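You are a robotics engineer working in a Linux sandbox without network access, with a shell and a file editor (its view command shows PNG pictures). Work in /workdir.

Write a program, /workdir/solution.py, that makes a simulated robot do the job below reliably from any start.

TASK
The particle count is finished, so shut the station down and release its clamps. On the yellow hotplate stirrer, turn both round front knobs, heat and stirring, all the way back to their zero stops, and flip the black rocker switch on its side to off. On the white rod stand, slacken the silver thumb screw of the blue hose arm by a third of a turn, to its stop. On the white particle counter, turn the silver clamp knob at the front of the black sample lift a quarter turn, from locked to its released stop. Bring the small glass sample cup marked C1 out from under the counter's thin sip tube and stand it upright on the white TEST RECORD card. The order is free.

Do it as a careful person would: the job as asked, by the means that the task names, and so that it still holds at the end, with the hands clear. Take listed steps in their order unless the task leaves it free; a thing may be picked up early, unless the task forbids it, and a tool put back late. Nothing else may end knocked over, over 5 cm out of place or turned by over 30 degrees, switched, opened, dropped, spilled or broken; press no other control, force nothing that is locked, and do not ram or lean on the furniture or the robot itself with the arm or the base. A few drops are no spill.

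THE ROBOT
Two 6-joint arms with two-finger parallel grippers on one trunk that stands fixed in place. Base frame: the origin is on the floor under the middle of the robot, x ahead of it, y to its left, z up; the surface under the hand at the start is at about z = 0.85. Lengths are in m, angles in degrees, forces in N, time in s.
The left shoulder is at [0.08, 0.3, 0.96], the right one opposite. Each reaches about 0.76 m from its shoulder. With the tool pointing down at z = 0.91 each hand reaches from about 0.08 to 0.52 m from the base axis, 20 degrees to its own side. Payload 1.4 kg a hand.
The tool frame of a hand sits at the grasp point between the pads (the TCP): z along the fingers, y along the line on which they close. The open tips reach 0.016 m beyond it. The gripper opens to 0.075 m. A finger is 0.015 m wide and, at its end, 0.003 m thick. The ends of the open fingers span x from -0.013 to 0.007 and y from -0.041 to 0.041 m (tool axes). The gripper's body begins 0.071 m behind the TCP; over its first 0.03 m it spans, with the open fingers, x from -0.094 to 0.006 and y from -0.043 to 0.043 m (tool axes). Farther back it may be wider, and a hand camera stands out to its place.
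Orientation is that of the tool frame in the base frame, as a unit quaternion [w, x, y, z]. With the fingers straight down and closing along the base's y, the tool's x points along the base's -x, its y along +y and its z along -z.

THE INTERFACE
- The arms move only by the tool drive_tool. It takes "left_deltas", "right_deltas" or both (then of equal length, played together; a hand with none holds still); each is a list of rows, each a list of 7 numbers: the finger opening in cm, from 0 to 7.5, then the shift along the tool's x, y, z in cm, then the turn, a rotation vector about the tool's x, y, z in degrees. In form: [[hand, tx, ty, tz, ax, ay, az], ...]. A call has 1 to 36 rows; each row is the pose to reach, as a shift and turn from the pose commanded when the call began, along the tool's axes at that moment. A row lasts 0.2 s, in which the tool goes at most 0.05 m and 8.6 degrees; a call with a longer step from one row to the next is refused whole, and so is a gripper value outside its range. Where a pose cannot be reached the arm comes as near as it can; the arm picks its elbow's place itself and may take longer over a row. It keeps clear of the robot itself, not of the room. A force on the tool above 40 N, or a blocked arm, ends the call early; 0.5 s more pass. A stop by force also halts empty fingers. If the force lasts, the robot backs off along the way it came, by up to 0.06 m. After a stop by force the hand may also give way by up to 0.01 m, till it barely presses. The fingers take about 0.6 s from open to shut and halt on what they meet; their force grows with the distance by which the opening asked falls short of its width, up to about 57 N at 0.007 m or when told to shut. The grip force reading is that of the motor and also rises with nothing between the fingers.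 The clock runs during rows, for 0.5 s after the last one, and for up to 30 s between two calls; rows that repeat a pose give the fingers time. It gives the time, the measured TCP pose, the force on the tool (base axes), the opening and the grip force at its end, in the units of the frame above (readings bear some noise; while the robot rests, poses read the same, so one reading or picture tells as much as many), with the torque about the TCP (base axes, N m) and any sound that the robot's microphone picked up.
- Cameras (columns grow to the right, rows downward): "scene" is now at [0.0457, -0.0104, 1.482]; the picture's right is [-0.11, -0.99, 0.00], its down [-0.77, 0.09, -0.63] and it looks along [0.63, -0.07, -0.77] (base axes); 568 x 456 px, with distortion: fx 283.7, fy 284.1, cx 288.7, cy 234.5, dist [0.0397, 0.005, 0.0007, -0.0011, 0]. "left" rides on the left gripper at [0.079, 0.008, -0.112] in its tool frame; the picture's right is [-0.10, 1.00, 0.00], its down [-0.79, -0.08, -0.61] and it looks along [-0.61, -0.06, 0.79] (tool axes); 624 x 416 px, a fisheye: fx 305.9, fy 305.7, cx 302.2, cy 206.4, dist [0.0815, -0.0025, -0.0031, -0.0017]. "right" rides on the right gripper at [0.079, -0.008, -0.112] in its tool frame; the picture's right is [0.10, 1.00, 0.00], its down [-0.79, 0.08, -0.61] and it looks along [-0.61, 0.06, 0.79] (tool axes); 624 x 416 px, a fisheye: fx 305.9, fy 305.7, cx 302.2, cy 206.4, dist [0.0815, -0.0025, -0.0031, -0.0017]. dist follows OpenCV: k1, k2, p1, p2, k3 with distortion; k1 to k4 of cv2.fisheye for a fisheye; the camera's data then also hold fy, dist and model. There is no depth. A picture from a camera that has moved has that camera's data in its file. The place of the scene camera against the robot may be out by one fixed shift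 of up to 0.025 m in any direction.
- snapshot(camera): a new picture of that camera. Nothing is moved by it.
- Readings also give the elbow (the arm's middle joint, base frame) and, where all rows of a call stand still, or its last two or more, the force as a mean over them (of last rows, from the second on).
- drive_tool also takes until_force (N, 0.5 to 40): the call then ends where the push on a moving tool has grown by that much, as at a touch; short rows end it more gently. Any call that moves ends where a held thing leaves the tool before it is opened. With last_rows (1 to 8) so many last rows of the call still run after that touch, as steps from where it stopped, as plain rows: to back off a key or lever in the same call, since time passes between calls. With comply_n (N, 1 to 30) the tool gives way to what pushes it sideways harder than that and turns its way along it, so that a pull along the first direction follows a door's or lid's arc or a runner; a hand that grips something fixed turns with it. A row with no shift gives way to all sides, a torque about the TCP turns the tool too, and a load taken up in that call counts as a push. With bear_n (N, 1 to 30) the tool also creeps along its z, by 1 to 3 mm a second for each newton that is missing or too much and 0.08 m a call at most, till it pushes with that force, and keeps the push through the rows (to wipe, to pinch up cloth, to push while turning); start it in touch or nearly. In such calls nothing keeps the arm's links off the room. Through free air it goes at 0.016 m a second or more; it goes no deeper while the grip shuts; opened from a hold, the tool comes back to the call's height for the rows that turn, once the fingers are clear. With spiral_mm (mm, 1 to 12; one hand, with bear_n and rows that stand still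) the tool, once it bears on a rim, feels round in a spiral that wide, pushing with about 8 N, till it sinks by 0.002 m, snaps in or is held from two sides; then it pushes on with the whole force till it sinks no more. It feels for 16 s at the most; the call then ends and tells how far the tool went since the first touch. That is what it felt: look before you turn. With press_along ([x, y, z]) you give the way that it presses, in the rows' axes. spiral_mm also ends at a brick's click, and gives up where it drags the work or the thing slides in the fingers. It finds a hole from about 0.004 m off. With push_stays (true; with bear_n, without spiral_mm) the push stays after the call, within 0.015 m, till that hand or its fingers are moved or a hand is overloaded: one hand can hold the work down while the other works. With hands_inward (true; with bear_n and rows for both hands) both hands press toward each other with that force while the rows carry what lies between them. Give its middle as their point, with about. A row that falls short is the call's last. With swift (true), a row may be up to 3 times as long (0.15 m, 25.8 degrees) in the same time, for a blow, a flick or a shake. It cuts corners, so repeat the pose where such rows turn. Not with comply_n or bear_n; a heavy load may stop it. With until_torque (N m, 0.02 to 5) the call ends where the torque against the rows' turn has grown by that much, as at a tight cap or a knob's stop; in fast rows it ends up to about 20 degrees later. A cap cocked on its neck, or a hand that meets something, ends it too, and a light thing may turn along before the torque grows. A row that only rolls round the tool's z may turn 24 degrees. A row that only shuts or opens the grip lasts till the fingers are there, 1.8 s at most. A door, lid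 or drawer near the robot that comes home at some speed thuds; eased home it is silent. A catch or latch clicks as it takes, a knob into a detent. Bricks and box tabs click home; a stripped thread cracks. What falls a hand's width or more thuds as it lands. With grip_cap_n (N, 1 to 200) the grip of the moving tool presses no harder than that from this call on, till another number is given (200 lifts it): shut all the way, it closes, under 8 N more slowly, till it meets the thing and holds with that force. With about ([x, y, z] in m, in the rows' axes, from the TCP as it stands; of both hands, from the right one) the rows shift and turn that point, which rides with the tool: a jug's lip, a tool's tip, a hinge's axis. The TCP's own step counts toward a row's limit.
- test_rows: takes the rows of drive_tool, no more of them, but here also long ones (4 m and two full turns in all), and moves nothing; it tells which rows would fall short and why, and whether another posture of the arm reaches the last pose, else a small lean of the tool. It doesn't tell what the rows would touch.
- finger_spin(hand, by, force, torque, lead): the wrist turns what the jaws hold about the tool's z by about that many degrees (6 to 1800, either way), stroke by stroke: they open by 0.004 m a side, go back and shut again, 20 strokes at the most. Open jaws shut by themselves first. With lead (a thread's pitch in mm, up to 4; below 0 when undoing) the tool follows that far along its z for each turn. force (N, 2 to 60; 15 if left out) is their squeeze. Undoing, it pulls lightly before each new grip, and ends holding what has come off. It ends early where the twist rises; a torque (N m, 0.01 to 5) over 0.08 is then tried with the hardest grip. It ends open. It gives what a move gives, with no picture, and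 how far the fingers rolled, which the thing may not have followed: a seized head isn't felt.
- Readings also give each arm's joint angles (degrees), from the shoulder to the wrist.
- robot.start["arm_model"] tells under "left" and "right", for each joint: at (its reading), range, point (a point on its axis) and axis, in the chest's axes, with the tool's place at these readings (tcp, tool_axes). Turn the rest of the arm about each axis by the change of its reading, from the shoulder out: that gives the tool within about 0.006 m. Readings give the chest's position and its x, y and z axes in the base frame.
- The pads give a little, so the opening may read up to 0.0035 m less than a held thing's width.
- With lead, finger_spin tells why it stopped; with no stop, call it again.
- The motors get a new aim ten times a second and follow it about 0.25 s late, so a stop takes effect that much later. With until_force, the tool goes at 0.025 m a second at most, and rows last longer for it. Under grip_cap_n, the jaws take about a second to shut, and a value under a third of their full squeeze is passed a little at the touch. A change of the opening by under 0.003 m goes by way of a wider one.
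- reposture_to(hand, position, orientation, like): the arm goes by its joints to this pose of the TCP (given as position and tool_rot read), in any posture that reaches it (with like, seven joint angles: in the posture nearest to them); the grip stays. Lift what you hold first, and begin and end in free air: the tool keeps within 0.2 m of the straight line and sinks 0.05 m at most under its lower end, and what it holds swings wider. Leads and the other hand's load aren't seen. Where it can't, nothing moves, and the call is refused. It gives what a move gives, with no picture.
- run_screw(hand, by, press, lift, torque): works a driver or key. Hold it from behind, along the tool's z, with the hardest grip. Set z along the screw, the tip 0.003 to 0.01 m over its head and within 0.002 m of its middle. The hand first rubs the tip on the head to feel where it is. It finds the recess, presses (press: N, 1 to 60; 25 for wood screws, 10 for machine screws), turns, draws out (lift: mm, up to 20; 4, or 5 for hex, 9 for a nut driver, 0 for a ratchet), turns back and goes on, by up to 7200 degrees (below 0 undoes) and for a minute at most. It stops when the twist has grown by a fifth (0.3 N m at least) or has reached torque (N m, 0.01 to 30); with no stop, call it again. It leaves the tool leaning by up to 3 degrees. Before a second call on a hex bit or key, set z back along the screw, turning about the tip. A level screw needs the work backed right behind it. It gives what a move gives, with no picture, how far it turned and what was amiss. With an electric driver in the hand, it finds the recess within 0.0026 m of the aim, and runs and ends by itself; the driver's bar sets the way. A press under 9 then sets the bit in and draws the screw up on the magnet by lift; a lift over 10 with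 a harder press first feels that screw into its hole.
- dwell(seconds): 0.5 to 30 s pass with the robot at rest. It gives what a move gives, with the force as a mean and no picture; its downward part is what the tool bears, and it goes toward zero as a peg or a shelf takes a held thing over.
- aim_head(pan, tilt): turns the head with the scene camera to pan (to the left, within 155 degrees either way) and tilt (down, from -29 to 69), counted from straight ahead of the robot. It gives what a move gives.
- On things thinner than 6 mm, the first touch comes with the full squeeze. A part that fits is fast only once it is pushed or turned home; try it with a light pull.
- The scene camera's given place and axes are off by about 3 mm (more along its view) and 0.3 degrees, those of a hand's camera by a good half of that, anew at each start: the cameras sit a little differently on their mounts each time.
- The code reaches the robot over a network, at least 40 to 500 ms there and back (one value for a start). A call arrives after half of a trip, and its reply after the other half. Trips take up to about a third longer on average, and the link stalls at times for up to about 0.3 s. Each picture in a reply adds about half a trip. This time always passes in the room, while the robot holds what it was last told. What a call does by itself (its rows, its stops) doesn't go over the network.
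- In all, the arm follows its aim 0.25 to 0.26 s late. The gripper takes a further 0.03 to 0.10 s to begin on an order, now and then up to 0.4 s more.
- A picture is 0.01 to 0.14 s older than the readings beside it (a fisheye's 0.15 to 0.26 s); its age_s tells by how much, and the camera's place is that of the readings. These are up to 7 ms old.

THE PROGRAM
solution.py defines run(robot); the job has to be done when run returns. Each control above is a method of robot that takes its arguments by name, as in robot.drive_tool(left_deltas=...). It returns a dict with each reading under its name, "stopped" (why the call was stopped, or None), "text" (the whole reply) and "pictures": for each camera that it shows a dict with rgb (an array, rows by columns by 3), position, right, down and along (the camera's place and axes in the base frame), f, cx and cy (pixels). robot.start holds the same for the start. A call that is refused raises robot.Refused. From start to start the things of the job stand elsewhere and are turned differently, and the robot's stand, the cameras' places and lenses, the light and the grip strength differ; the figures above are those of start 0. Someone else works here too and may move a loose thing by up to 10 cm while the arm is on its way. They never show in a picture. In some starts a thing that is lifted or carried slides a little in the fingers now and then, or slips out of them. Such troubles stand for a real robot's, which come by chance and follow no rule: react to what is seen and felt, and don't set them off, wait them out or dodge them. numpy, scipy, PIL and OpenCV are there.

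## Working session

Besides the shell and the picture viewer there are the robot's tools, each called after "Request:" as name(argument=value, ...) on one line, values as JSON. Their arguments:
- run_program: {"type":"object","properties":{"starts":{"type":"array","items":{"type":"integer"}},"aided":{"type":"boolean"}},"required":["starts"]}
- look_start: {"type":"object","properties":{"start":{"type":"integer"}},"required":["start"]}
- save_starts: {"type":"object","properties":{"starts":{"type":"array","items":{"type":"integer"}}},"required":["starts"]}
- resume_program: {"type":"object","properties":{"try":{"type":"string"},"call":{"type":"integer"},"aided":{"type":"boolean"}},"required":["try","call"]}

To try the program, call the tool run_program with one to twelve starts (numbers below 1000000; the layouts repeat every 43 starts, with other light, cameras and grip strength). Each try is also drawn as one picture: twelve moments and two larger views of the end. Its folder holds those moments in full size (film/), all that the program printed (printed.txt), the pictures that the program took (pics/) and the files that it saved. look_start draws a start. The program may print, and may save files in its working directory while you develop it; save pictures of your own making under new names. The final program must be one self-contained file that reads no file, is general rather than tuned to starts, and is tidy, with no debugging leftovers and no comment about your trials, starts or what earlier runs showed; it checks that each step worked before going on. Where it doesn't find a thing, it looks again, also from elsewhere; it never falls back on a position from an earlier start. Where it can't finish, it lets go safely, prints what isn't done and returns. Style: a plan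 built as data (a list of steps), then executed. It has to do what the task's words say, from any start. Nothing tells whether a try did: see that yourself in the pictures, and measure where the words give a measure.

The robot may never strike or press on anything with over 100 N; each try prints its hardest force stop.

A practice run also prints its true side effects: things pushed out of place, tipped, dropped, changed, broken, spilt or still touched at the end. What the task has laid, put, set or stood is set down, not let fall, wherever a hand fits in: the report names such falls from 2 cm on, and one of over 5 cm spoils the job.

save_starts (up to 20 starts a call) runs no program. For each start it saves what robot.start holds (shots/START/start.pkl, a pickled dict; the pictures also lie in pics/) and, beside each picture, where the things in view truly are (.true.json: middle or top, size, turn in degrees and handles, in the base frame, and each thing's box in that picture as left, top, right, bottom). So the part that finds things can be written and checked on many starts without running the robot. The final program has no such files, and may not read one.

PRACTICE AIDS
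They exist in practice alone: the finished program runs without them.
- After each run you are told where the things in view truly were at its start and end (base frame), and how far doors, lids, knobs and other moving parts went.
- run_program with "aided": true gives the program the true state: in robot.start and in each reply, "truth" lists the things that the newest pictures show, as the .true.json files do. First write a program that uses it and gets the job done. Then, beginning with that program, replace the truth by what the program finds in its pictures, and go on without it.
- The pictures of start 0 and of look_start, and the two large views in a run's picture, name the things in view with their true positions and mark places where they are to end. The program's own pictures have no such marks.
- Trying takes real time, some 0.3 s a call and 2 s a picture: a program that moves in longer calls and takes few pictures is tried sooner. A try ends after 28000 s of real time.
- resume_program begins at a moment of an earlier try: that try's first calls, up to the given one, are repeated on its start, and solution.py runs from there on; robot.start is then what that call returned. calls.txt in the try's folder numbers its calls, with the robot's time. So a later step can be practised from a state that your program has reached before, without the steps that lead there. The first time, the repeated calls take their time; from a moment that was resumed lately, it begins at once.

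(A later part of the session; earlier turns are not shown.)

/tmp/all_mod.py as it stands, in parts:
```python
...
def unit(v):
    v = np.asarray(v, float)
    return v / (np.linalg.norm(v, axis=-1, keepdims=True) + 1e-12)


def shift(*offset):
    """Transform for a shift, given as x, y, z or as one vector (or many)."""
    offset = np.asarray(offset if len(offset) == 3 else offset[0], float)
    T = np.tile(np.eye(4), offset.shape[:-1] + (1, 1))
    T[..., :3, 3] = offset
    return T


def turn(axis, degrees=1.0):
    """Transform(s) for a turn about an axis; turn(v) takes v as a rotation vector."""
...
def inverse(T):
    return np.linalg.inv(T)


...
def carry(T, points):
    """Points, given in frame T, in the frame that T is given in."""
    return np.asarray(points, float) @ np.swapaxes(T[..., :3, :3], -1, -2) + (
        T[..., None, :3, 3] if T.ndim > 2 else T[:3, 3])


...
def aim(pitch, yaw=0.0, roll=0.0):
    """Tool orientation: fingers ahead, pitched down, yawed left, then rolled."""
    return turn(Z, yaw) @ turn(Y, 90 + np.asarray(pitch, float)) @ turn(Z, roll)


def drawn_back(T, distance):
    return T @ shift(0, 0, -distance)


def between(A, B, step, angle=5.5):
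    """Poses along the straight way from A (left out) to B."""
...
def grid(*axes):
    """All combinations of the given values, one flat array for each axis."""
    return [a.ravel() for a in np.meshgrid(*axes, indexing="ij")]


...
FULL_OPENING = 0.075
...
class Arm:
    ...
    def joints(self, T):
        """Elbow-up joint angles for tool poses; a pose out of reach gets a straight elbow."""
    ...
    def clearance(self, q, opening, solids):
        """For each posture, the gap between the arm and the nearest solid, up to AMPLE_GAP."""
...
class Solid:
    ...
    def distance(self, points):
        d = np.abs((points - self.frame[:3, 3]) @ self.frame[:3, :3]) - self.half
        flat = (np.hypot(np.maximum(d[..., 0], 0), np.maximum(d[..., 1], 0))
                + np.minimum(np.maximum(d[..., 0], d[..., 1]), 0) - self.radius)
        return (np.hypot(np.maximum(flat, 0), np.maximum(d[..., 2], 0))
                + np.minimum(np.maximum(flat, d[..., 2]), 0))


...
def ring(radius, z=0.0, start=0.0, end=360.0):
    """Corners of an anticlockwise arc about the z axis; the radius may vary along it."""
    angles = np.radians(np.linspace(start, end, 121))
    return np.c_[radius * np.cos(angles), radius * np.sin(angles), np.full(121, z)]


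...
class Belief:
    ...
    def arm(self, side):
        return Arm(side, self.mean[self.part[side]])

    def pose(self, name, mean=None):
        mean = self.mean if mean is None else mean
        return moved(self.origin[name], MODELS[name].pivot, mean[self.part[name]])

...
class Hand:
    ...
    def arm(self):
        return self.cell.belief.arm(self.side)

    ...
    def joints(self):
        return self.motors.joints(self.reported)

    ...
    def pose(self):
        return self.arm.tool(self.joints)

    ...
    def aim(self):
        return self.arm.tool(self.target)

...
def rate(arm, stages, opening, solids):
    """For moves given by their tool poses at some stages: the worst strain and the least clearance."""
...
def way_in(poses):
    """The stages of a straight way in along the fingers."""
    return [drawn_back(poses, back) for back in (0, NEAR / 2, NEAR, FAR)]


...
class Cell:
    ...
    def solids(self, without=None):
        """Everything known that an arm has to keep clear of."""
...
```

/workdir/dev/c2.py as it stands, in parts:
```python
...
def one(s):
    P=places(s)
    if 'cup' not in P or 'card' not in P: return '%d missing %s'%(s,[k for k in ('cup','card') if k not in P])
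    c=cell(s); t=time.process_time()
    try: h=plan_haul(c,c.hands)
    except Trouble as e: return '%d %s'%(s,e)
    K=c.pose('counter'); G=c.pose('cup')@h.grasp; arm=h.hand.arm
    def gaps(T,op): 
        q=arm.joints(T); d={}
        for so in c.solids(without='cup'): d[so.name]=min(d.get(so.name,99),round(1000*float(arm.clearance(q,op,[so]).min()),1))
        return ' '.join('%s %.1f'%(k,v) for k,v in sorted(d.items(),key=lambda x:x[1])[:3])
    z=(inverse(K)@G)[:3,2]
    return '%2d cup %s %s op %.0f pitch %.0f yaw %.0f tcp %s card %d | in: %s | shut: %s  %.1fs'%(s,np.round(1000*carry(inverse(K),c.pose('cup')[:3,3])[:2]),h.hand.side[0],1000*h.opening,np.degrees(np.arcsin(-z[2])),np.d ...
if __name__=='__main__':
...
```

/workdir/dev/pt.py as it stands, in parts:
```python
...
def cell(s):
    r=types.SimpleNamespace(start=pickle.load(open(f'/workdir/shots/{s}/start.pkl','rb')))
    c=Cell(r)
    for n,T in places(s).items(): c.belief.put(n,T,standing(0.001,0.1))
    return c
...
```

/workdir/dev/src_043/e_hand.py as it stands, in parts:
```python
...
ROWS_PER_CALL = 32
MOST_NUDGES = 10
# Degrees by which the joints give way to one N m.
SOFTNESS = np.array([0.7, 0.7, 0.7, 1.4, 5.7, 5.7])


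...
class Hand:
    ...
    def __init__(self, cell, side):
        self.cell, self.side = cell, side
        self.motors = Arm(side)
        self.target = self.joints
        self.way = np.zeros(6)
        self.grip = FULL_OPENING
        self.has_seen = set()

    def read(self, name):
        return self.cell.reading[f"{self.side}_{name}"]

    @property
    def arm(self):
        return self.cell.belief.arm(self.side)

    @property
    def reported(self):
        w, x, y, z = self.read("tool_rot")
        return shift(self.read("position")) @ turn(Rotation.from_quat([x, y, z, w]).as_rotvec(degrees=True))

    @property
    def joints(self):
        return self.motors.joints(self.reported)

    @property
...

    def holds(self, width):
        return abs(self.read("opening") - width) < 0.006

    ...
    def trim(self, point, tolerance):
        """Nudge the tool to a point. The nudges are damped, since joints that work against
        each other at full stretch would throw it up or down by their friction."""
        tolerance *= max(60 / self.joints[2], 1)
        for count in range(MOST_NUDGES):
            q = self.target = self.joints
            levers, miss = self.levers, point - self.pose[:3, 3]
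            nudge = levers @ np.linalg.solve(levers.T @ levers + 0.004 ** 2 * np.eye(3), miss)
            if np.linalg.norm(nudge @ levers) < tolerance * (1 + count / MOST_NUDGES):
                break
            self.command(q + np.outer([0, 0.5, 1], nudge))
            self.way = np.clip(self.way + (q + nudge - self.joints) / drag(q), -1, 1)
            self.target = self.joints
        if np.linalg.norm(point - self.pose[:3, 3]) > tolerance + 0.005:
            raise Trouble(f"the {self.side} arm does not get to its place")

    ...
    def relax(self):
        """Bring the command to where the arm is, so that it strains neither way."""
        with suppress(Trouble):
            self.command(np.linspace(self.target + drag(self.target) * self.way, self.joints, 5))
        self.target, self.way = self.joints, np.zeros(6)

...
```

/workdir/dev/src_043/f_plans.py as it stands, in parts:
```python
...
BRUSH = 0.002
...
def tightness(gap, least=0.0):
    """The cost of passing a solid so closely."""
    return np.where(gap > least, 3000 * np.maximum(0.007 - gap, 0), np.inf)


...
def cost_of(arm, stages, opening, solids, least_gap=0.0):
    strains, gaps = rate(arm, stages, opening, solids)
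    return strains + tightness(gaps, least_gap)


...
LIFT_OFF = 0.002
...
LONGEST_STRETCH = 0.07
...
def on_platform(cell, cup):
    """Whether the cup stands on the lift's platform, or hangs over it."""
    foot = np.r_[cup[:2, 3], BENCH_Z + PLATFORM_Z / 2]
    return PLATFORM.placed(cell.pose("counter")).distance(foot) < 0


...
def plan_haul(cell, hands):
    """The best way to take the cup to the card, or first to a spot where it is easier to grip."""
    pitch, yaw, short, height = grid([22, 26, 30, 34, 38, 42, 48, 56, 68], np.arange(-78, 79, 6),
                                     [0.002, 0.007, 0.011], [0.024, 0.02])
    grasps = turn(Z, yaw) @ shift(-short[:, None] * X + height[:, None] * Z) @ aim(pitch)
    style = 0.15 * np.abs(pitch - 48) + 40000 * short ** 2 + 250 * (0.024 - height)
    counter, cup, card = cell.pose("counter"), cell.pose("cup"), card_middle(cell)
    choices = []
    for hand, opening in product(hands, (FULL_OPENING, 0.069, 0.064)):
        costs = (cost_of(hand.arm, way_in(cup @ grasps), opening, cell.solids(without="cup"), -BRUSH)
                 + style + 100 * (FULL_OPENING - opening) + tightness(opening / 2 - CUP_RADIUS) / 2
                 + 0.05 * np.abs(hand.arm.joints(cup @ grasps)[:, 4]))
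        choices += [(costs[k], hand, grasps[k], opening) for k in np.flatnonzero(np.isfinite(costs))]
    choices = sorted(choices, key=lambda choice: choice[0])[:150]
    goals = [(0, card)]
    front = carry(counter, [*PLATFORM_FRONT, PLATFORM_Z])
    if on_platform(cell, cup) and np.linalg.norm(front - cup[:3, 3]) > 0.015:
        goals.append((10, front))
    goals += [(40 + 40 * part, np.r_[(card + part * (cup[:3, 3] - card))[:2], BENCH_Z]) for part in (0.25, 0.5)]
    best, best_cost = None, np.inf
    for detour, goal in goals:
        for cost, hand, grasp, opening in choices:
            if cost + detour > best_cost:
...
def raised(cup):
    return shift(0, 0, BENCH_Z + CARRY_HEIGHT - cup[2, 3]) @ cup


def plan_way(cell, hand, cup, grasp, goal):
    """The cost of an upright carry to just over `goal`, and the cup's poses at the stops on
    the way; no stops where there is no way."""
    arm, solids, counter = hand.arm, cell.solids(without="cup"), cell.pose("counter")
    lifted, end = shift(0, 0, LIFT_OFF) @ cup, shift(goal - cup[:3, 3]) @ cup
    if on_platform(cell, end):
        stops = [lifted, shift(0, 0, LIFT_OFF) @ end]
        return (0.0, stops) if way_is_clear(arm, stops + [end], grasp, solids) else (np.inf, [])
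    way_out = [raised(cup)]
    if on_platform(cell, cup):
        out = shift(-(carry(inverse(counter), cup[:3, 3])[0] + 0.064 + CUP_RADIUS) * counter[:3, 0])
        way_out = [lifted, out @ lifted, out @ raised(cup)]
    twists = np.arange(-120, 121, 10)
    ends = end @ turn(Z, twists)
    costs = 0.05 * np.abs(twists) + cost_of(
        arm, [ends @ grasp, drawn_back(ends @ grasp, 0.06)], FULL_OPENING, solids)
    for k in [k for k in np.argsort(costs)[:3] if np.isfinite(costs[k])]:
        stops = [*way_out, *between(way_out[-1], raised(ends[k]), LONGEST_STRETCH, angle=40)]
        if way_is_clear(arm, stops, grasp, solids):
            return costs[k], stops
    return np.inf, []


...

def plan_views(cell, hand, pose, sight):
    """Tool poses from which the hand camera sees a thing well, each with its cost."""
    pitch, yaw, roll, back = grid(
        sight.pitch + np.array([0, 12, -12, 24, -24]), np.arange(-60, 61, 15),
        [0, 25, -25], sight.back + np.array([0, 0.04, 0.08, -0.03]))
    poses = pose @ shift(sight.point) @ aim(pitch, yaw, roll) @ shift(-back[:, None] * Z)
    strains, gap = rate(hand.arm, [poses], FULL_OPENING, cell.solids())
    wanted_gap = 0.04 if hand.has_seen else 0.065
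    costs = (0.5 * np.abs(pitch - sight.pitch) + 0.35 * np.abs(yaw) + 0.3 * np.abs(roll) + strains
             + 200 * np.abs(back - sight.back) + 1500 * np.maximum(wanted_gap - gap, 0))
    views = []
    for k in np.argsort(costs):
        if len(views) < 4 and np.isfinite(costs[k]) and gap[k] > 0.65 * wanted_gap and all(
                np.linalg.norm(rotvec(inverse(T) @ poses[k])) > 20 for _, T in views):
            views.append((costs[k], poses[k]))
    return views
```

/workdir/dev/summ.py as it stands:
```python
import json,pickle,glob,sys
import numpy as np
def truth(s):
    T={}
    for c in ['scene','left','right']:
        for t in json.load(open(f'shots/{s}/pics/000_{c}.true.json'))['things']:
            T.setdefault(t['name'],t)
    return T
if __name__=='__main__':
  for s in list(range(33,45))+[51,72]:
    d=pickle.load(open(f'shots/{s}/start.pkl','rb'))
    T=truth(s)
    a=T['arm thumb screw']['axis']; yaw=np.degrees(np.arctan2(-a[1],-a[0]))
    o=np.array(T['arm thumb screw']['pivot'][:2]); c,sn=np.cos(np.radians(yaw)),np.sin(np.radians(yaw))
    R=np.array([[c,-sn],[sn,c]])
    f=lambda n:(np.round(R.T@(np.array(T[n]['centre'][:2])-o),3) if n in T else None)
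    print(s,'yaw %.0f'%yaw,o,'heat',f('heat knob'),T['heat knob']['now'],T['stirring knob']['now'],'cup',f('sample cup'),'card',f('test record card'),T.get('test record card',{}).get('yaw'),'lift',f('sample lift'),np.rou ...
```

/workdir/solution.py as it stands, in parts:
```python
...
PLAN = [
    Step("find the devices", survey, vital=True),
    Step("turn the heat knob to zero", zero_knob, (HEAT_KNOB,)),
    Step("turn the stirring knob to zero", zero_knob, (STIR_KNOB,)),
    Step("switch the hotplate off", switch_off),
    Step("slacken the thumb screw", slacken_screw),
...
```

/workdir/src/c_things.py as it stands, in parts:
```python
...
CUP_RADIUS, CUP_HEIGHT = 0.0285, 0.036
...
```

```bash
cd /workdir && cat > dev/c3.py <<'E'
from pt import *
for s in (24,29,19,34,22,16,14,21,31,30,33):
    c=cell(s); K=c.pose('counter'); cup=c.pose('cup'); so=c.solids(without='cup')
    pitch,yaw,short,height=grid([22,24,26,28,30,34,38,42],np.arange(-78,30,3),[0.002,0.007,0.011,0.013],[0.028,0.024,0.02])
    G=turn(Z,yaw)@shift(np.c_[-short,0*short,height])@aim(pitch)
    print(s,np.round(1000*carry(inverse(K),cup[:3,3])[:2]))
    for h in c.hands:
        R=[]
        for op in (0.075,0.069,0.064):
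            st,g=rate(h.arm,way_in(cup@G),op,so); _,g2=rate(h.arm,[cup@G],0.056,so)
            gc=op/2-CUP_RADIUS
            m=np.where(st<15,np.minimum(np.minimum(g,g2),gc+0.002),-1)
            for sel in ((short<0.012)&(height<0.025),(short<0.012),short>0):
                k=np.argmax(np.where(sel,m,-1)); 
                lim=sorted((round(1000*float(min(h.arm.clearance(h.arm.joints(np.array([drawn_back(cup@G[k],b) for b in np.arange(0,0.081,0.005)])),op,[x]).min(),h.arm.clearance(h.arm.joints(cup@G[k]),0.056,[x])[0])),1),x.name) for x in so)[:3]
                R.append((m[k],'   %s op %.0f pitch %d yaw %d short %.0f h %.0f strain %.0f: in %.1f shut %.1f %s'%(h.side,1000*op,pitch[k],yaw[k],1000*short[k],1000*height[k],min(st[k],99),1000*g[k],1000*g2[k],lim)))
        if max(R)[0]>0 and h.side=='right':
            for j in range(3): print(max(R[j::3])[1])
E
OMP_NUM_THREADS=1 python dev/c3.py
```

```text
24 [ 2. 62.]
   right op 75 pitch 28 yaw -45 short 11 h 24 strain 0: in 4.7 shut 4.7 [(4.7, 'tube'), (5.8, 'body'), (6.7, 'tube')]
   right op 69 pitch 26 yaw -45 short 11 h 28 strain 0: in 6.3 shut 6.3 [(6.3, 'bench'), (6.5, 'tube'), (7.8, 'body')]
   right op 69 pitch 26 yaw -45 short 11 h 28 strain 0: in 6.3 shut 6.3 [(6.3, 'bench'), (6.5, 'tube'), (7.8, 'body')]
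29 [ 8. 61.]
   right op 75 pitch 28 yaw -39 short 11 h 24 strain 3: in 2.4 shut 2.4 [(2.4, 'tube'), (3.5, 'body'), (5.8, 'tube')]
   right op 64 pitch 26 yaw -39 short 11 h 28 strain 3: in 5.7 shut 5.7 [(5.7, 'tube'), (5.9, 'body'), (6.0, 'tube')]
   right op 69 pitch 26 yaw -39 short 13 h 28 strain 3: in 6.2 shut 6.3 [(6.2, 'body'), (6.3, 'bench'), (6.4, 'tube')]
19 [-11.  67.]
   right op 75 pitch 28 yaw -54 short 11 h 24 strain 2: in 7.5 shut 4.3 [(4.3, 'tube'), (6.6, 'tube'), (7.5, 'bench')]
   right op 75 pitch 26 yaw -54 short 2 h 28 strain 1: in 6.3 shut 4.4 [(4.4, 'tube'), (6.3, 'bench'), (6.3, 'tube')]
   right op 64 pitch 30 yaw -3 short 13 h 24 strain 0: in 4.9 shut 5.5 [(4.9, 'clamp knob'), (5.5, 'tube'), (10.7, 'platform')]
34 [-8. 69.]
   right op 75 pitch 30 yaw -57 short 11 h 24 strain 0: in 8.7 shut 8.7 [(8.7, 'tube'), (8.9, 'tube'), (10.7, 'platform')]
   right op 75 pitch 28 yaw -60 short 11 h 28 strain 0: in 10.3 shut 10.3 [(10.3, 'body'), (10.3, 'tube'), (11.4, 'tube')]
   right op 75 pitch 28 yaw -60 short 13 h 28 strain 0: in 11.3 shut 10.5 [(10.5, 'tube'), (11.3, 'body'), (11.5, 'bench')]
22 [-17.  61.]
   right op 64 pitch 28 yaw -12 short 11 h 24 strain 0: in 4.5 shut 6.6 [(4.5, 'tube'), (6.0, 'clamp knob'), (7.5, 'bench')]
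   right op 64 pitch 28 yaw -12 short 11 h 24 strain 0: in 4.5 shut 6.6 [(4.5, 'tube'), (6.0, 'clamp knob'), (7.5, 'bench')]
   right op 64 pitch 28 yaw -12 short 13 h 24 strain 0: in 6.1 shut 7.5 [(6.1, 'tube'), (6.2, 'clamp knob'), (7.5, 'bench')]
16 [-18.  58.]
   right op 64 pitch 30 yaw -15 short 11 h 24 strain 0: in 3.5 shut 7.2 [(3.5, 'clamp knob'), (4.1, 'tube'), (9.0, 'tube')]
   right op 64 pitch 26 yaw -15 short 11 h 28 strain 0: in 3.8 shut 6.3 [(3.8, 'tube'), (3.9, 'clamp knob'), (6.3, 'bench')]
   right op 64 pitch 28 yaw -18 short 13 h 24 strain 0: in 4.4 shut 7.4 [(4.4, 'tube'), (4.9, 'clamp knob'), (7.5, 'bench')]
14 [-24.  59.]
   right op 64 pitch 28 yaw -24 short 11 h 24 strain 0: in 4.7 shut 7.5 [(4.7, 'tube'), (5.1, 'clamp knob'), (7.5, 'bench')]
   right op 64 pitch 26 yaw -21 short 11 h 28 strain 0: in 5.0 shut 6.3 [(5.0, 'clamp knob'), (5.2, 'tube'), (6.3, 'bench')]
   right op 64 pitch 28 yaw -24 short 13 h 24 strain 0: in 5.8 shut 7.5 [(5.8, 'clamp knob'), (6.1, 'tube'), (7.5, 'bench')]
21 [-25.  60.]
   right op 64 pitch 30 yaw -21 short 11 h 20 strain 0: in 5.5 shut 6.7 [(5.5, 'clamp knob'), (6.6, 'tube'), (6.7, 'platform')]
   right op 64 pitch 30 yaw -21 short 11 h 20 strain 0: in 5.5 shut 6.7 [(5.5, 'clamp knob'), (6.6, 'tube'), (6.7, 'platform')]
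   right op 64 pitch 26 yaw -21 short 13 h 28 strain 0: in 5.7 shut 6.3 [(5.7, 'clamp knob'), (6.3, 'bench'), (6.7, 'tube')]
31 [-29.  60.]
   right op 64 pitch 28 yaw -30 short 11 h 24 strain 0: in 5.8 shut 7.5 [(5.8, 'tube'), (7.1, 'clamp knob'), (7.5, 'bench')]
   right op 64 pitch 26 yaw -27 short 11 h 28 strain 0: in 5.9 shut 6.3 [(5.9, 'clamp knob'), (6.3, 'bench'), (6.4, 'tube')]
   right op 69 pitch 30 yaw -27 short 13 h 20 strain 0: in 5.6 shut 6.7 [(5.6, 'clamp knob'), (6.7, 'platform'), (7.1, 'tube')]
30 [-22.  64.]
   right op 69 pitch 28 yaw -15 short 11 h 24 strain 0: in 6.1 shut 7.5 [(6.1, 'tube'), (6.9, 'clamp knob'), (7.5, 'bench')]
   right op 69 pitch 28 yaw -15 short 11 h 24 strain 0: in 6.1 shut 7.5 [(6.1, 'tube'), (6.9, 'clamp knob'), (7.5, 'bench')]
   right op 69 pitch 34 yaw -15 short 13 h 24 strain 0: in 7.0 shut 8.6 [(7.0, 'clamp knob'), (7.1, 'tube'), (10.1, 'platform')]
33 [-16.  70.]
   right op 69 pitch 30 yaw -6 short 11 h 20 strain 0: in 6.7 shut 6.7 [(6.7, 'platform'), (7.3, 'tube'), (8.1, 'clamp knob')]
   right op 69 pitch 30 yaw -6 short 11 h 20 strain 0: in 6.7 shut 6.7 [(6.7, 'platform'), (7.3, 'tube'), (8.1, 'clamp knob')]
   right op 69 pitch 30 yaw -6 short 13 h 24 strain 0: in 9.4 shut 7.9 [(7.9, 'tube'), (9.4, 'clamp knob'), (10.7, 'platform')]
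```

```bash
cd /workdir && python - <<'E'
p='/workdir/src/f_plans.py'; s=open(p).read()
def rep(a,b):
    global s
    assert s.count(a)==1,a
    s=s.replace(a,b)
rep('''grid([22, 26, 30, 34, 38, 42, 48, 56, 68], np.arange(-78, 79, 6),
                                     [0.002, 0.007, 0.011], [0.024, 0.02])''','''grid([26, 28, 30, 34, 38, 42, 48, 56, 68], np.arange(-76, 77, 4),
                                     [0.002, 0.007, 0.011], [0.028, 0.024, 0.02])''')
rep('''250 * (0.024 - height)
''','''np.where(height > 0.024, 4, 250 * (0.024 - height))
''')
rep('''    choices = []
    for hand, opening in product(hands, (FULL_OPENING, 0.069, 0.064)):
        costs = (cost_of(hand.arm, way_in(cup @ grasps), opening, cell.solids(without="cup"), -BRUSH)
                 + style + 100 * (FULL_OPENING - opening) + tightness(opening / 2 - CUP_RADIUS) / 2
                 + 0.05 * np.abs(hand.arm.joints(cup @ grasps)[:, 4]))
        choices += [(costs[k], hand, grasps[k], opening) for k in np.flatnonzero(np.isfinite(costs))]
    choices = sorted(choices, key=lambda choice: choice[0])[:150]
''','''    solids, choices = cell.solids(without="cup"), []
    openings = np.array([FULL_OPENING, 0.069, 0.064])
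    narrowness = 100 * (FULL_OPENING - openings) + tightness(openings / 2 - CUP_RADIUS) / 2
    for hand in hands:
        entering = np.transpose([cost_of(hand.arm, way_in(cup @ grasps), opening, solids, -BRUSH)
                                 for opening in openings]) + narrowness
        gripping = tightness(rate(hand.arm, [cup @ grasps], 2 * CUP_RADIUS, solids)[1], -BRUSH)
        costs = entering.min(1) + gripping / 2 + style + 0.05 * np.abs(hand.arm.joints(cup @ grasps)[:, 4])
        choices += [(costs[k], hand, grasps[k], openings[np.argmin(entering[k])])
                    for k in np.flatnonzero(np.isfinite(costs))]
    choices = sorted(choices, key=lambda choice: choice[0])[:250]
''')
a=s.index('def plan_way'); b=s.index('def plan_views')
s=s[:a]+'''def ways_out(cell, cup, grasp):
    """The first stops of a carry. From the platform, the cup is drawn straight to the front, or
    back along the fingers."""
    if not on_platform(cell, cup):
        return [[raised(cup)]]
    counter, lifted = cell.pose("counter"), shift(0, 0, LIFT_OFF) @ cup
    depth = carry(inverse(counter), cup[:3, 3])[0] + 0.064 + CUP_RADIUS
    lines = counter[:3, 0], unit((cup @ grasp)[:3, 2] * [1, 1, 0])
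    outs = [shift(-depth / max(line @ counter[:3, 0], 0.5) * line) for line in lines]
    return [[lifted, out @ lifted, out @ raised(cup)] for out in outs]


def plan_way(cell, hand, cup, grasp, goal):
    """The cost of an upright carry to just over `goal`, and the cup's poses at the stops on
    the way; no stops where there is no way."""
    arm, solids = hand.arm, cell.solids(without="cup")
    end = shift(goal - cup[:3, 3]) @ cup
    if on_platform(cell, end):
        stops = list(shift(0, 0, LIFT_OFF) @ [cup, end])
        cost = cost_of_way(arm, stops + [end], grasp, solids)
        return cost, stops if np.isfinite(cost) else []
    twists = np.arange(-120, 121, 10)
    ends = end @ turn(Z, twists)
    costs = 0.05 * np.abs(twists) + cost_of(
        arm, [ends @ grasp, drawn_back(ends @ grasp, 0.06)], FULL_OPENING, solids)
    for k in [k for k in np.argsort(costs)[:3] if np.isfinite(costs[k])]:
        ways = [[*out, *between(out[-1], raised(ends[k]), LONGEST_STRETCH, angle=40)]
                for out in ways_out(cell, cup, grasp)]
        extras = [cost_of_way(arm, way, grasp, solids) for way in ways]
        if np.isfinite(extras).any():
            return costs[k] + min(extras), ways[np.argmin(extras)]
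    return np.inf, []


def cost_of_way(arm, way, grasp, solids):
    """The cost of the tightest place that the hand passes with the cup."""
    cups = np.concatenate([way[:1], *[between(a, b, 0.01) for a, b in zip(way, way[1:])]])
    strains, gaps = rate(arm, [cups @ grasp], 2 * CUP_RADIUS, solids)
    skin = carry(cups, np.r_[ring(CUP_RADIUS, 0.005)[::10], ring(CUP_RADIUS, 0.03)[::10]])
    if np.isinf(strains).any() or any(solid.distance(skin).min() < 0 for solid in solids):
        return np.inf
    return tightness(gaps.min(), -3 * BRUSH) / 2


'''+s[b:]
open(p,'w').write(s)
p='/workdir/src/e_hand.py'; s=open(p).read()
rep('''MOST_NUDGES = 10
''','''MOST_NUDGES = 10
# More force or torque than this is not the joints' friction, but a touch.
TOUCH_FORCE, TOUCH_TORQUE = 22.0, 0.45
''')
rep('''    def holds(self, width):''','''    @property
    def touches(self):
        return (np.linalg.norm(self.read("wrist_force")) > TOUCH_FORCE
                or np.linalg.norm(self.read("ft_torque")) > TOUCH_TORQUE)

    def holds(self, width):''')
rep('''        """Nudge the tool to a point. The nudges are damped, since joints that work against
        each other at full stretch would throw it up or down by their friction."""
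        tolerance *= max(60 / self.joints[2], 1)
        for count in range(MOST_NUDGES):
''','''        """Nudge the tool to a point, or until it touches something. The nudges are damped, since
        joints that work against each other at full stretch would throw it up or down by their friction."""
        tolerance *= max(60 / self.joints[2], 1)
        aimed, way = self.target, self.way
        for count in range(MOST_NUDGES):
            if self.touches:
                self.target, self.way = aimed, way
                self.relax()
                break
''')
rep('''            self.target = self.joints
        if np.linalg.norm(point''','''            self.target, aimed = self.joints, aimed + nudge
        if np.linalg.norm(point''')
open(p,'w').write(s)
p='/workdir/dev/c2.py'; s=open(p).read()
rep("'%2d cup","'%2d cup")
rep("""gaps(G,0.055),time.process_time()-t)""","""gaps(G,0.056)+' | way: '+gaps(np.concatenate([between(a,b,0.005) for a,b in zip(W,W[1:])])@h.grasp,0.056)+' out %s'%np.round(1000*carry(inverse(K),W[1][:3,3])[:2]),dt)""")
rep("    K=c.pose('counter');","    dt=time.process_time()-t; W=plan_way(c,h.hand,c.pose('cup'),h.grasp,h.goal)[1]\n    K=c.pose('counter');")
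rep("[:3])\n","[:2])\n")
rep("Pool(4)","Pool(2)")
open(p,'w').write(s)
E
OMP_NUM_THREADS=1 python dev/c2.py | sed 's/clamp knob/knob/g; s/platform/plat/g'
```

```text
 0 cup [-12. 107.] r op 75 pitch 38 yaw 0 tcp [ 2. 24.] card 1 | in: tube 8.2 plat 9.5 | shut: tube 8.2 plat 9.5 | way: plat 11.5 tube 12.3 out [-93. 107.]  1.8s
 1 cup [-26.  81.] r op 75 pitch 42 yaw -12 tcp [ 2. 24.] card 1 | in: plat 9.0 tube 11.4 | shut: tube 7.2 plat 9.0 | way: tube 10.1 plat 11.0 out [-93.  81.]  1.2s
 2 cup [ -2. 117.] r op 75 pitch 38 yaw -40 tcp [ 2. 24.] card 1 | in: plat 9.5 tube 12.7 | shut: tube 7.1 plat 9.5 | way: plat 11.5 tube 11.6 out [-93. 117.]  1.2s
 3 cup [  5. 113.] r op 75 pitch 38 yaw -48 tcp [ 7. 24.] card 1 | in: plat 9.5 head 11.0 | shut: tube 6.5 plat 9.5 | way: tube 11.3 plat 11.5 out [-93. 113.]  0.9s
 4 cup [-5. 77.] l op 75 pitch 28 yaw -48 tcp [ 2. 24.] card 0 | in: tube 7.3 bench 7.5 | shut: tube 7.3 bench 7.5 | way: bench 9.5 tube 10.5 out [-30.  99.]  2.0s
 5 cup [-23.  93.] r op 75 pitch 42 yaw 4 tcp [ 2. 24.] card 1 | in: tube 7.5 plat 9.0 | shut: tube 7.5 plat 9.0 | way: plat 11.0 tube 12.6 out [-93.  93.]  0.9s
 6 cup [-18. 114.] r op 75 pitch 42 yaw -8 tcp [ 2. 24.] card 1 | in: tube 7.2 plat 9.0 | shut: tube 7.2 plat 9.0 | way: tube 9.8 plat 11.0 out [-93. 114.]  0.8s
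 7 cup [ 13. 108.] r op 75 pitch 28 yaw -4 tcp [ 7. 24.] card 0 | in: bench 7.5 tube 7.8 | shut: bench 7.5 tube 7.8 | way: bench 9.5 tube 11.5 out [-30.  99.]  1.8s
 8 cup [  5. 124.] r op 75 pitch 38 yaw -48 tcp [ 7. 24.] card 1 | in: head 7.1 plat 9.5 | shut: tube 6.1 plat 9.5 | way: tube 9.9 plat 11.5 out [-93. 124.]  1.1s
 9 cup [ 4. 83.] r op 75 pitch 28 yaw 0 tcp [ 2. 24.] card 0 | in: bench 7.5 knob 8.3 | shut: bench 7.5 tube 8.9 | way: bench 9.5 tube 11.1 out [-30.  99.]  1.7s
10 cup [-18. 116.] r op 75 pitch 42 yaw -12 tcp [ 2. 24.] card 1 | in: tube 8.7 plat 9.0 | shut: tube 7.3 plat 9.0 | way: tube 10.2 plat 11.0 out [-93. 116.]  0.8s
11 cup [ 13. 123.] r op 75 pitch 30 yaw -56 tcp [11. 24.] card 0 | in: plat 10.7 tube 11.5 | shut: tube 8.5 plat 10.7 | way: tube 8.8 plat 12.7 out [-30.  99.]  1.5s
12 cup [-21. 116.] r op 75 pitch 42 yaw -8 tcp [ 2. 24.] card 1 | in: plat 9.0 tube 9.8 | shut: tube 7.3 plat 9.0 | way: tube 10.1 plat 11.0 out [-93. 116.]  0.9s
13 cup [-16.  98.] r op 75 pitch 38 yaw 4 tcp [ 2. 24.] card 1 | in: tube 8.9 plat 9.5 | shut: tube 8.9 plat 9.5 | way: plat 11.5 tube 13.8 out [-93.  98.]  1.1s
14 cup [-24.  59.] r op 64 pitch 38 yaw -8 tcp [11. 24.] card 1 | in: knob 2.4 tube 6.8 | shut: tube 6.2 knob 6.3 | way: knob 7.1 tube 11.3 out [-93.  69.]  0.9s
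15 cup [ 5. 92.] r op 75 pitch 28 yaw -16 tcp [ 2. 24.] card 0 | in: tube 7.0 bench 7.5 | shut: tube 7.0 bench 7.5 | way: bench 9.5 tube 11.6 out [-30.  99.]  2.4s
16 cup [-18.  58.] r op 64 pitch 30 yaw -16 tcp [11. 20.] card 0 | in: tube 3.9 knob 3.9 | shut: plat 6.7 tube 7.0 | way: tube 5.4 plat 8.7 out [-30.  99.]  1.3s
17 cup [  4. 103.] r op 75 pitch 38 yaw -36 tcp [ 7. 24.] card 1 | in: tube 7.1 plat 9.5 | shut: tube 7.1 plat 9.5 | way: tube 9.3 plat 11.5 out [-93. 103.]  1.8s
18 cup [  1. 122.] r op 75 pitch 38 yaw -44 tcp [ 7. 24.] card 1 | in: plat 9.5 tube 15.1 | shut: tube 7.8 plat 9.5 | way: plat 11.5 tube 12.0 out [-93. 122.]  0.9s
19 cup [-11.  67.] r op 75 pitch 28 yaw -52 tcp [ 7. 24.] card 0 | in: bench 7.5 tube 7.8 | shut: tube 3.1 bench 7.5 | way: tube 3.9 bench 9.5 out [-30.  99.]  1.5s
20 cup [ 10. 111.] r op 75 pitch 28 yaw 8 tcp [ 7. 24.] card 0 | in: tube 7.4 bench 7.5 | shut: tube 7.4 bench 7.5 | way: bench 9.5 tube 11.4 out [-30.  99.]  1.3s
21 cup [-25.  60.] r op 64 pitch 38 yaw -8 tcp [11. 24.] card 1 | in: knob 3.3 tube 8.1 | shut: knob 7.3 tube 7.4 | way: knob 8.0 plat 11.5 out [-93.  69.]  0.7s
22 cup [-17.  61.] r op 64 pitch 30 yaw -8 tcp [11. 24.] card 0 | in: knob 3.8 tube 6.4 | shut: knob 7.7 tube 8.1 | way: tube 6.5 knob 12.0 out [-30.  99.]  0.9s
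23 cup [ -7. 111.] r op 75 pitch 38 yaw -16 tcp [ 2. 24.] card 1 | in: tube 7.4 plat 9.5 | shut: tube 7.4 plat 9.5 | way: tube 11.2 plat 11.5 out [-93. 111.]  1.2s
24 cup [ 2. 62.] l op 75 pitch 26 yaw -44 tcp [11. 28.] card 0 | in: bench 6.3 body 6.3 | shut: tube 5.8 bench 6.3 | way: tube 6.0 bench 8.3 out [-30.  99.]  1.3s
25 cup [-25. 105.] r op 75 pitch 42 yaw 0 tcp [ 2. 24.] card 1 | in: plat 9.0 tube 12.8 | shut: plat 9.0 tube 12.8 | way: plat 11.0 tube 17.4 out [-93. 105.]  1.0s
26 cup [ 7. 82.] r op 75 pitch 30 yaw 0 tcp [ 7. 24.] card 0 | in: tube 7.5 knob 8.3 | shut: tube 7.5 plat 10.7 | way: tube 9.9 plat 12.7 out [-30.  99.]  1.5s
27 cup [-16. 123.] r op 75 pitch 42 yaw -28 tcp [ 2. 24.] card 1 | in: plat 9.0 tube 14.9 | shut: tube 8.6 plat 9.0 | way: plat 11.0 tube 13.0 out [-93. 123.]  1.0s
28 cup [-19. 114.] r op 75 pitch 42 yaw -8 tcp [ 2. 24.] card 1 | in: tube 8.1 plat 9.0 | shut: tube 8.1 plat 9.0 | way: tube 10.4 plat 11.0 out [-93. 114.]  0.8s
29 cup [ 8. 61.] l op 75 pitch 26 yaw -36 tcp [11. 28.] card 0 | in: tube 5.4 body 5.5 | shut: tube 4.4 bench 6.3 | way: tube 4.5 bench 8.3 out [-30.  99.]  1.0s
30 cup [-22.  64.] r op 64 pitch 38 yaw -8 tcp [11. 24.] card 1 | in: knob 7.2 tube 7.5 | shut: tube 5.9 plat 9.5 | way: tube 10.5 knob 11.2 out [-93.  64.]  1.3s
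31 cup [-29.  60.] r op 64 pitch 38 yaw -12 tcp [11. 24.] card 1 | in: knob 3.8 tube 9.0 | shut: knob 7.8 tube 8.6 | way: knob 7.6 plat 11.5 out [-93.  60.]  0.9s
32 cup [-17. 115.] r op 75 pitch 42 yaw -12 tcp [ 2. 24.] card 1 | in: tube 7.8 plat 9.0 | shut: tube 7.6 plat 9.0 | way: tube 10.1 plat 11.0 out [-93. 115.]  1.3s
33 cup [-16.  70.] r op 69 pitch 38 yaw -4 tcp [11. 24.] card 1 | in: knob 7.1 tube 7.8 | shut: tube 5.3 plat 9.5 | way: tube 9.2 plat 11.5 out [-93.  70.]  0.7s
34 cup [-8. 69.] r op 75 pitch 28 yaw -52 tcp [ 7. 24.] card 0 | in: bench 7.5 tube 9.3 | shut: tube 6.7 bench 7.5 | way: tube 7.0 bench 9.5 out [-30.  99.]  1.4s
35 cup [  0. 115.] r op 75 pitch 38 yaw -36 tcp [ 7. 24.] card 1 | in: plat 9.5 tube 13.2 | shut: tube 7.2 plat 9.5 | way: plat 11.5 tube 11.7 out [-93. 115.]  0.9s
36 cup [-22.  93.] r op 75 pitch 38 yaw 4 tcp [ 2. 24.] card 1 | in: plat 9.5 tube 14.3 | shut: plat 9.5 tube 14.3 | way: plat 11.5 tube 19.1 out [-93.  93.]  0.8s
37 cup [-16.  75.] r op 75 pitch 38 yaw -4 tcp [11. 24.] card 1 | in: knob 9.0 plat 9.5 | shut: tube 7.3 plat 9.5 | way: tube 10.4 plat 11.5 out [-93.  75.]  0.7s
38 cup [-3. 88.] r op 75 pitch 30 yaw -8 tcp [ 2. 24.] card 0 | in: tube 10.3 plat 10.7 | shut: tube 10.3 plat 10.7 | way: plat 12.7 bench 14.7 out [-30.  99.]  2.1s
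39 cup [ -3. 107.] r op 75 pitch 38 yaw -28 tcp [ 2. 24.] card 1 | in: tube 7.8 plat 9.5 | shut: tube 7.8 plat 9.5 | way: tube 10.8 plat 11.5 out [-93. 107.]  1.0s
40 cup [-20. 110.] r op 75 pitch 42 yaw -4 tcp [ 2. 24.] card 1 | in: tube 8.5 plat 9.0 | shut: tube 8.5 plat 9.0 | way: plat 11.0 tube 12.4 out [-93. 110.]  0.9s
41 cup [-16. 112.] r op 75 pitch 42 yaw -12 tcp [ 2. 24.] card 1 | in: tube 7.4 plat 9.0 | shut: tube 7.4 plat 9.0 | way: plat 11.0 tube 11.9 out [-93. 112.]  1.1s
42 cup [-16. 101.] r op 75 pitch 38 yaw 0 tcp [ 2. 24.] card 1 | in: plat 9.5 tube 10.1 | shut: plat 9.5 tube 10.1 | way: plat 11.5 tube 14.9 out [-93. 101.]  1.3s
```

```bash
cd /workdir && python - <<'E'
p='/workdir/src/f_plans.py'; s=open(p).read()
a=s.index('def ways_out'); b=s.index('def cost_of_way')
s=s[:a]+'''def plan_way(cell, hand, cup, grasp, goal):
    """The cost of an upright carry to just over `goal`, and the cup's poses at the stops on
    the way; no stops where there is no way."""
    arm, solids, counter = hand.arm, cell.solids(without="cup"), cell.pose("counter")
    lifted, end = shift(0, 0, LIFT_OFF) @ cup, shift(goal - cup[:3, 3]) @ cup
    if on_platform(cell, end):
        stops = [lifted, shift(0, 0, LIFT_OFF) @ end]
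        cost = cost_of_way(arm, stops + [end], grasp, solids)
        return cost, stops if np.isfinite(cost) else []
    way_out = [raised(cup)]
    if on_platform(cell, cup):
        out = shift(-(carry(inverse(counter), cup[:3, 3])[0] + 0.064 + CUP_RADIUS) * counter[:3, 0])
        way_out = [lifted, out @ lifted, out @ raised(cup)]
    twists = np.arange(-120, 121, 10)
    ends = end @ turn(Z, twists)
    costs = 0.05 * np.abs(twists) + cost_of(
        arm, [ends @ grasp, drawn_back(ends @ grasp, 0.06)], FULL_OPENING, solids)
    for k in [k for k in np.argsort(costs)[:3] if np.isfinite(costs[k])]:
        stops = [*way_out, *between(way_out[-1], raised(ends[k]), LONGEST_STRETCH, angle=40)]
        cost = costs[k] + cost_of_way(arm, stops, grasp, solids)
        if np.isfinite(cost):
            return cost, stops
    return np.inf, []


'''+s[b:]
open(p,'w').write(s)
E
OMP_NUM_THREADS=1 python dev/c2.py | sed 's/clamp knob/knob/g; s/platform/plat/g' | awk '$1==14||$1==21||$1==31||$1==30||$1==22||$1==16||/missing|cannot/'
sh dev/mk.sh && cat >> solution.py <<'E'
PLAN[:] = [PLAN[0], PLAN[5]]
E
python -c "
for l in (24,29,19,34,4,16,14,11): print(l, 6020+l, (6020+l)%43)"
```

```text
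14 cup [-24.  59.] r op 64 pitch 38 yaw -8 tcp [11. 24.] card 1 | in: knob 2.4 tube 6.8 | shut: tube 6.2 knob 6.3 | way: knob 6.3 tube 11.2 out [-93.  59.]  1.0s
16 cup [-18.  58.] r op 64 pitch 30 yaw -16 tcp [11. 20.] card 0 | in: tube 3.9 knob 3.9 | shut: plat 6.7 tube 7.0 | way: tube 5.4 plat 8.7 out [-30.  99.]  1.2s
21 cup [-25.  60.] r op 64 pitch 38 yaw -8 tcp [11. 24.] card 1 | in: knob 3.3 tube 8.1 | shut: knob 7.3 tube 7.4 | way: knob 7.3 plat 11.5 out [-93.  60.]  0.8s
22 cup [-17.  61.] r op 64 pitch 30 yaw -8 tcp [11. 24.] card 0 | in: knob 3.8 tube 6.4 | shut: knob 7.7 tube 8.1 | way: tube 6.5 knob 12.0 out [-30.  99.]  0.8s
30 cup [-22.  64.] r op 64 pitch 38 yaw -8 tcp [11. 24.] card 1 | in: knob 7.2 tube 7.5 | shut: tube 5.9 plat 9.5 | way: tube 10.5 knob 11.2 out [-93.  64.]  1.1s
31 cup [-29.  60.] r op 64 pitch 38 yaw -12 tcp [11. 24.] card 1 | in: knob 3.8 tube 9.0 | shut: knob 7.8 tube 8.6 | way: knob 7.6 plat 11.5 out [-93.  60.]  1.1s
1984 solution.py
24 6044 24
29 6049 29
19 6039 19
34 6054 34
4 6024 4
16 6036 16
14 6034 14
11 6031 11
```

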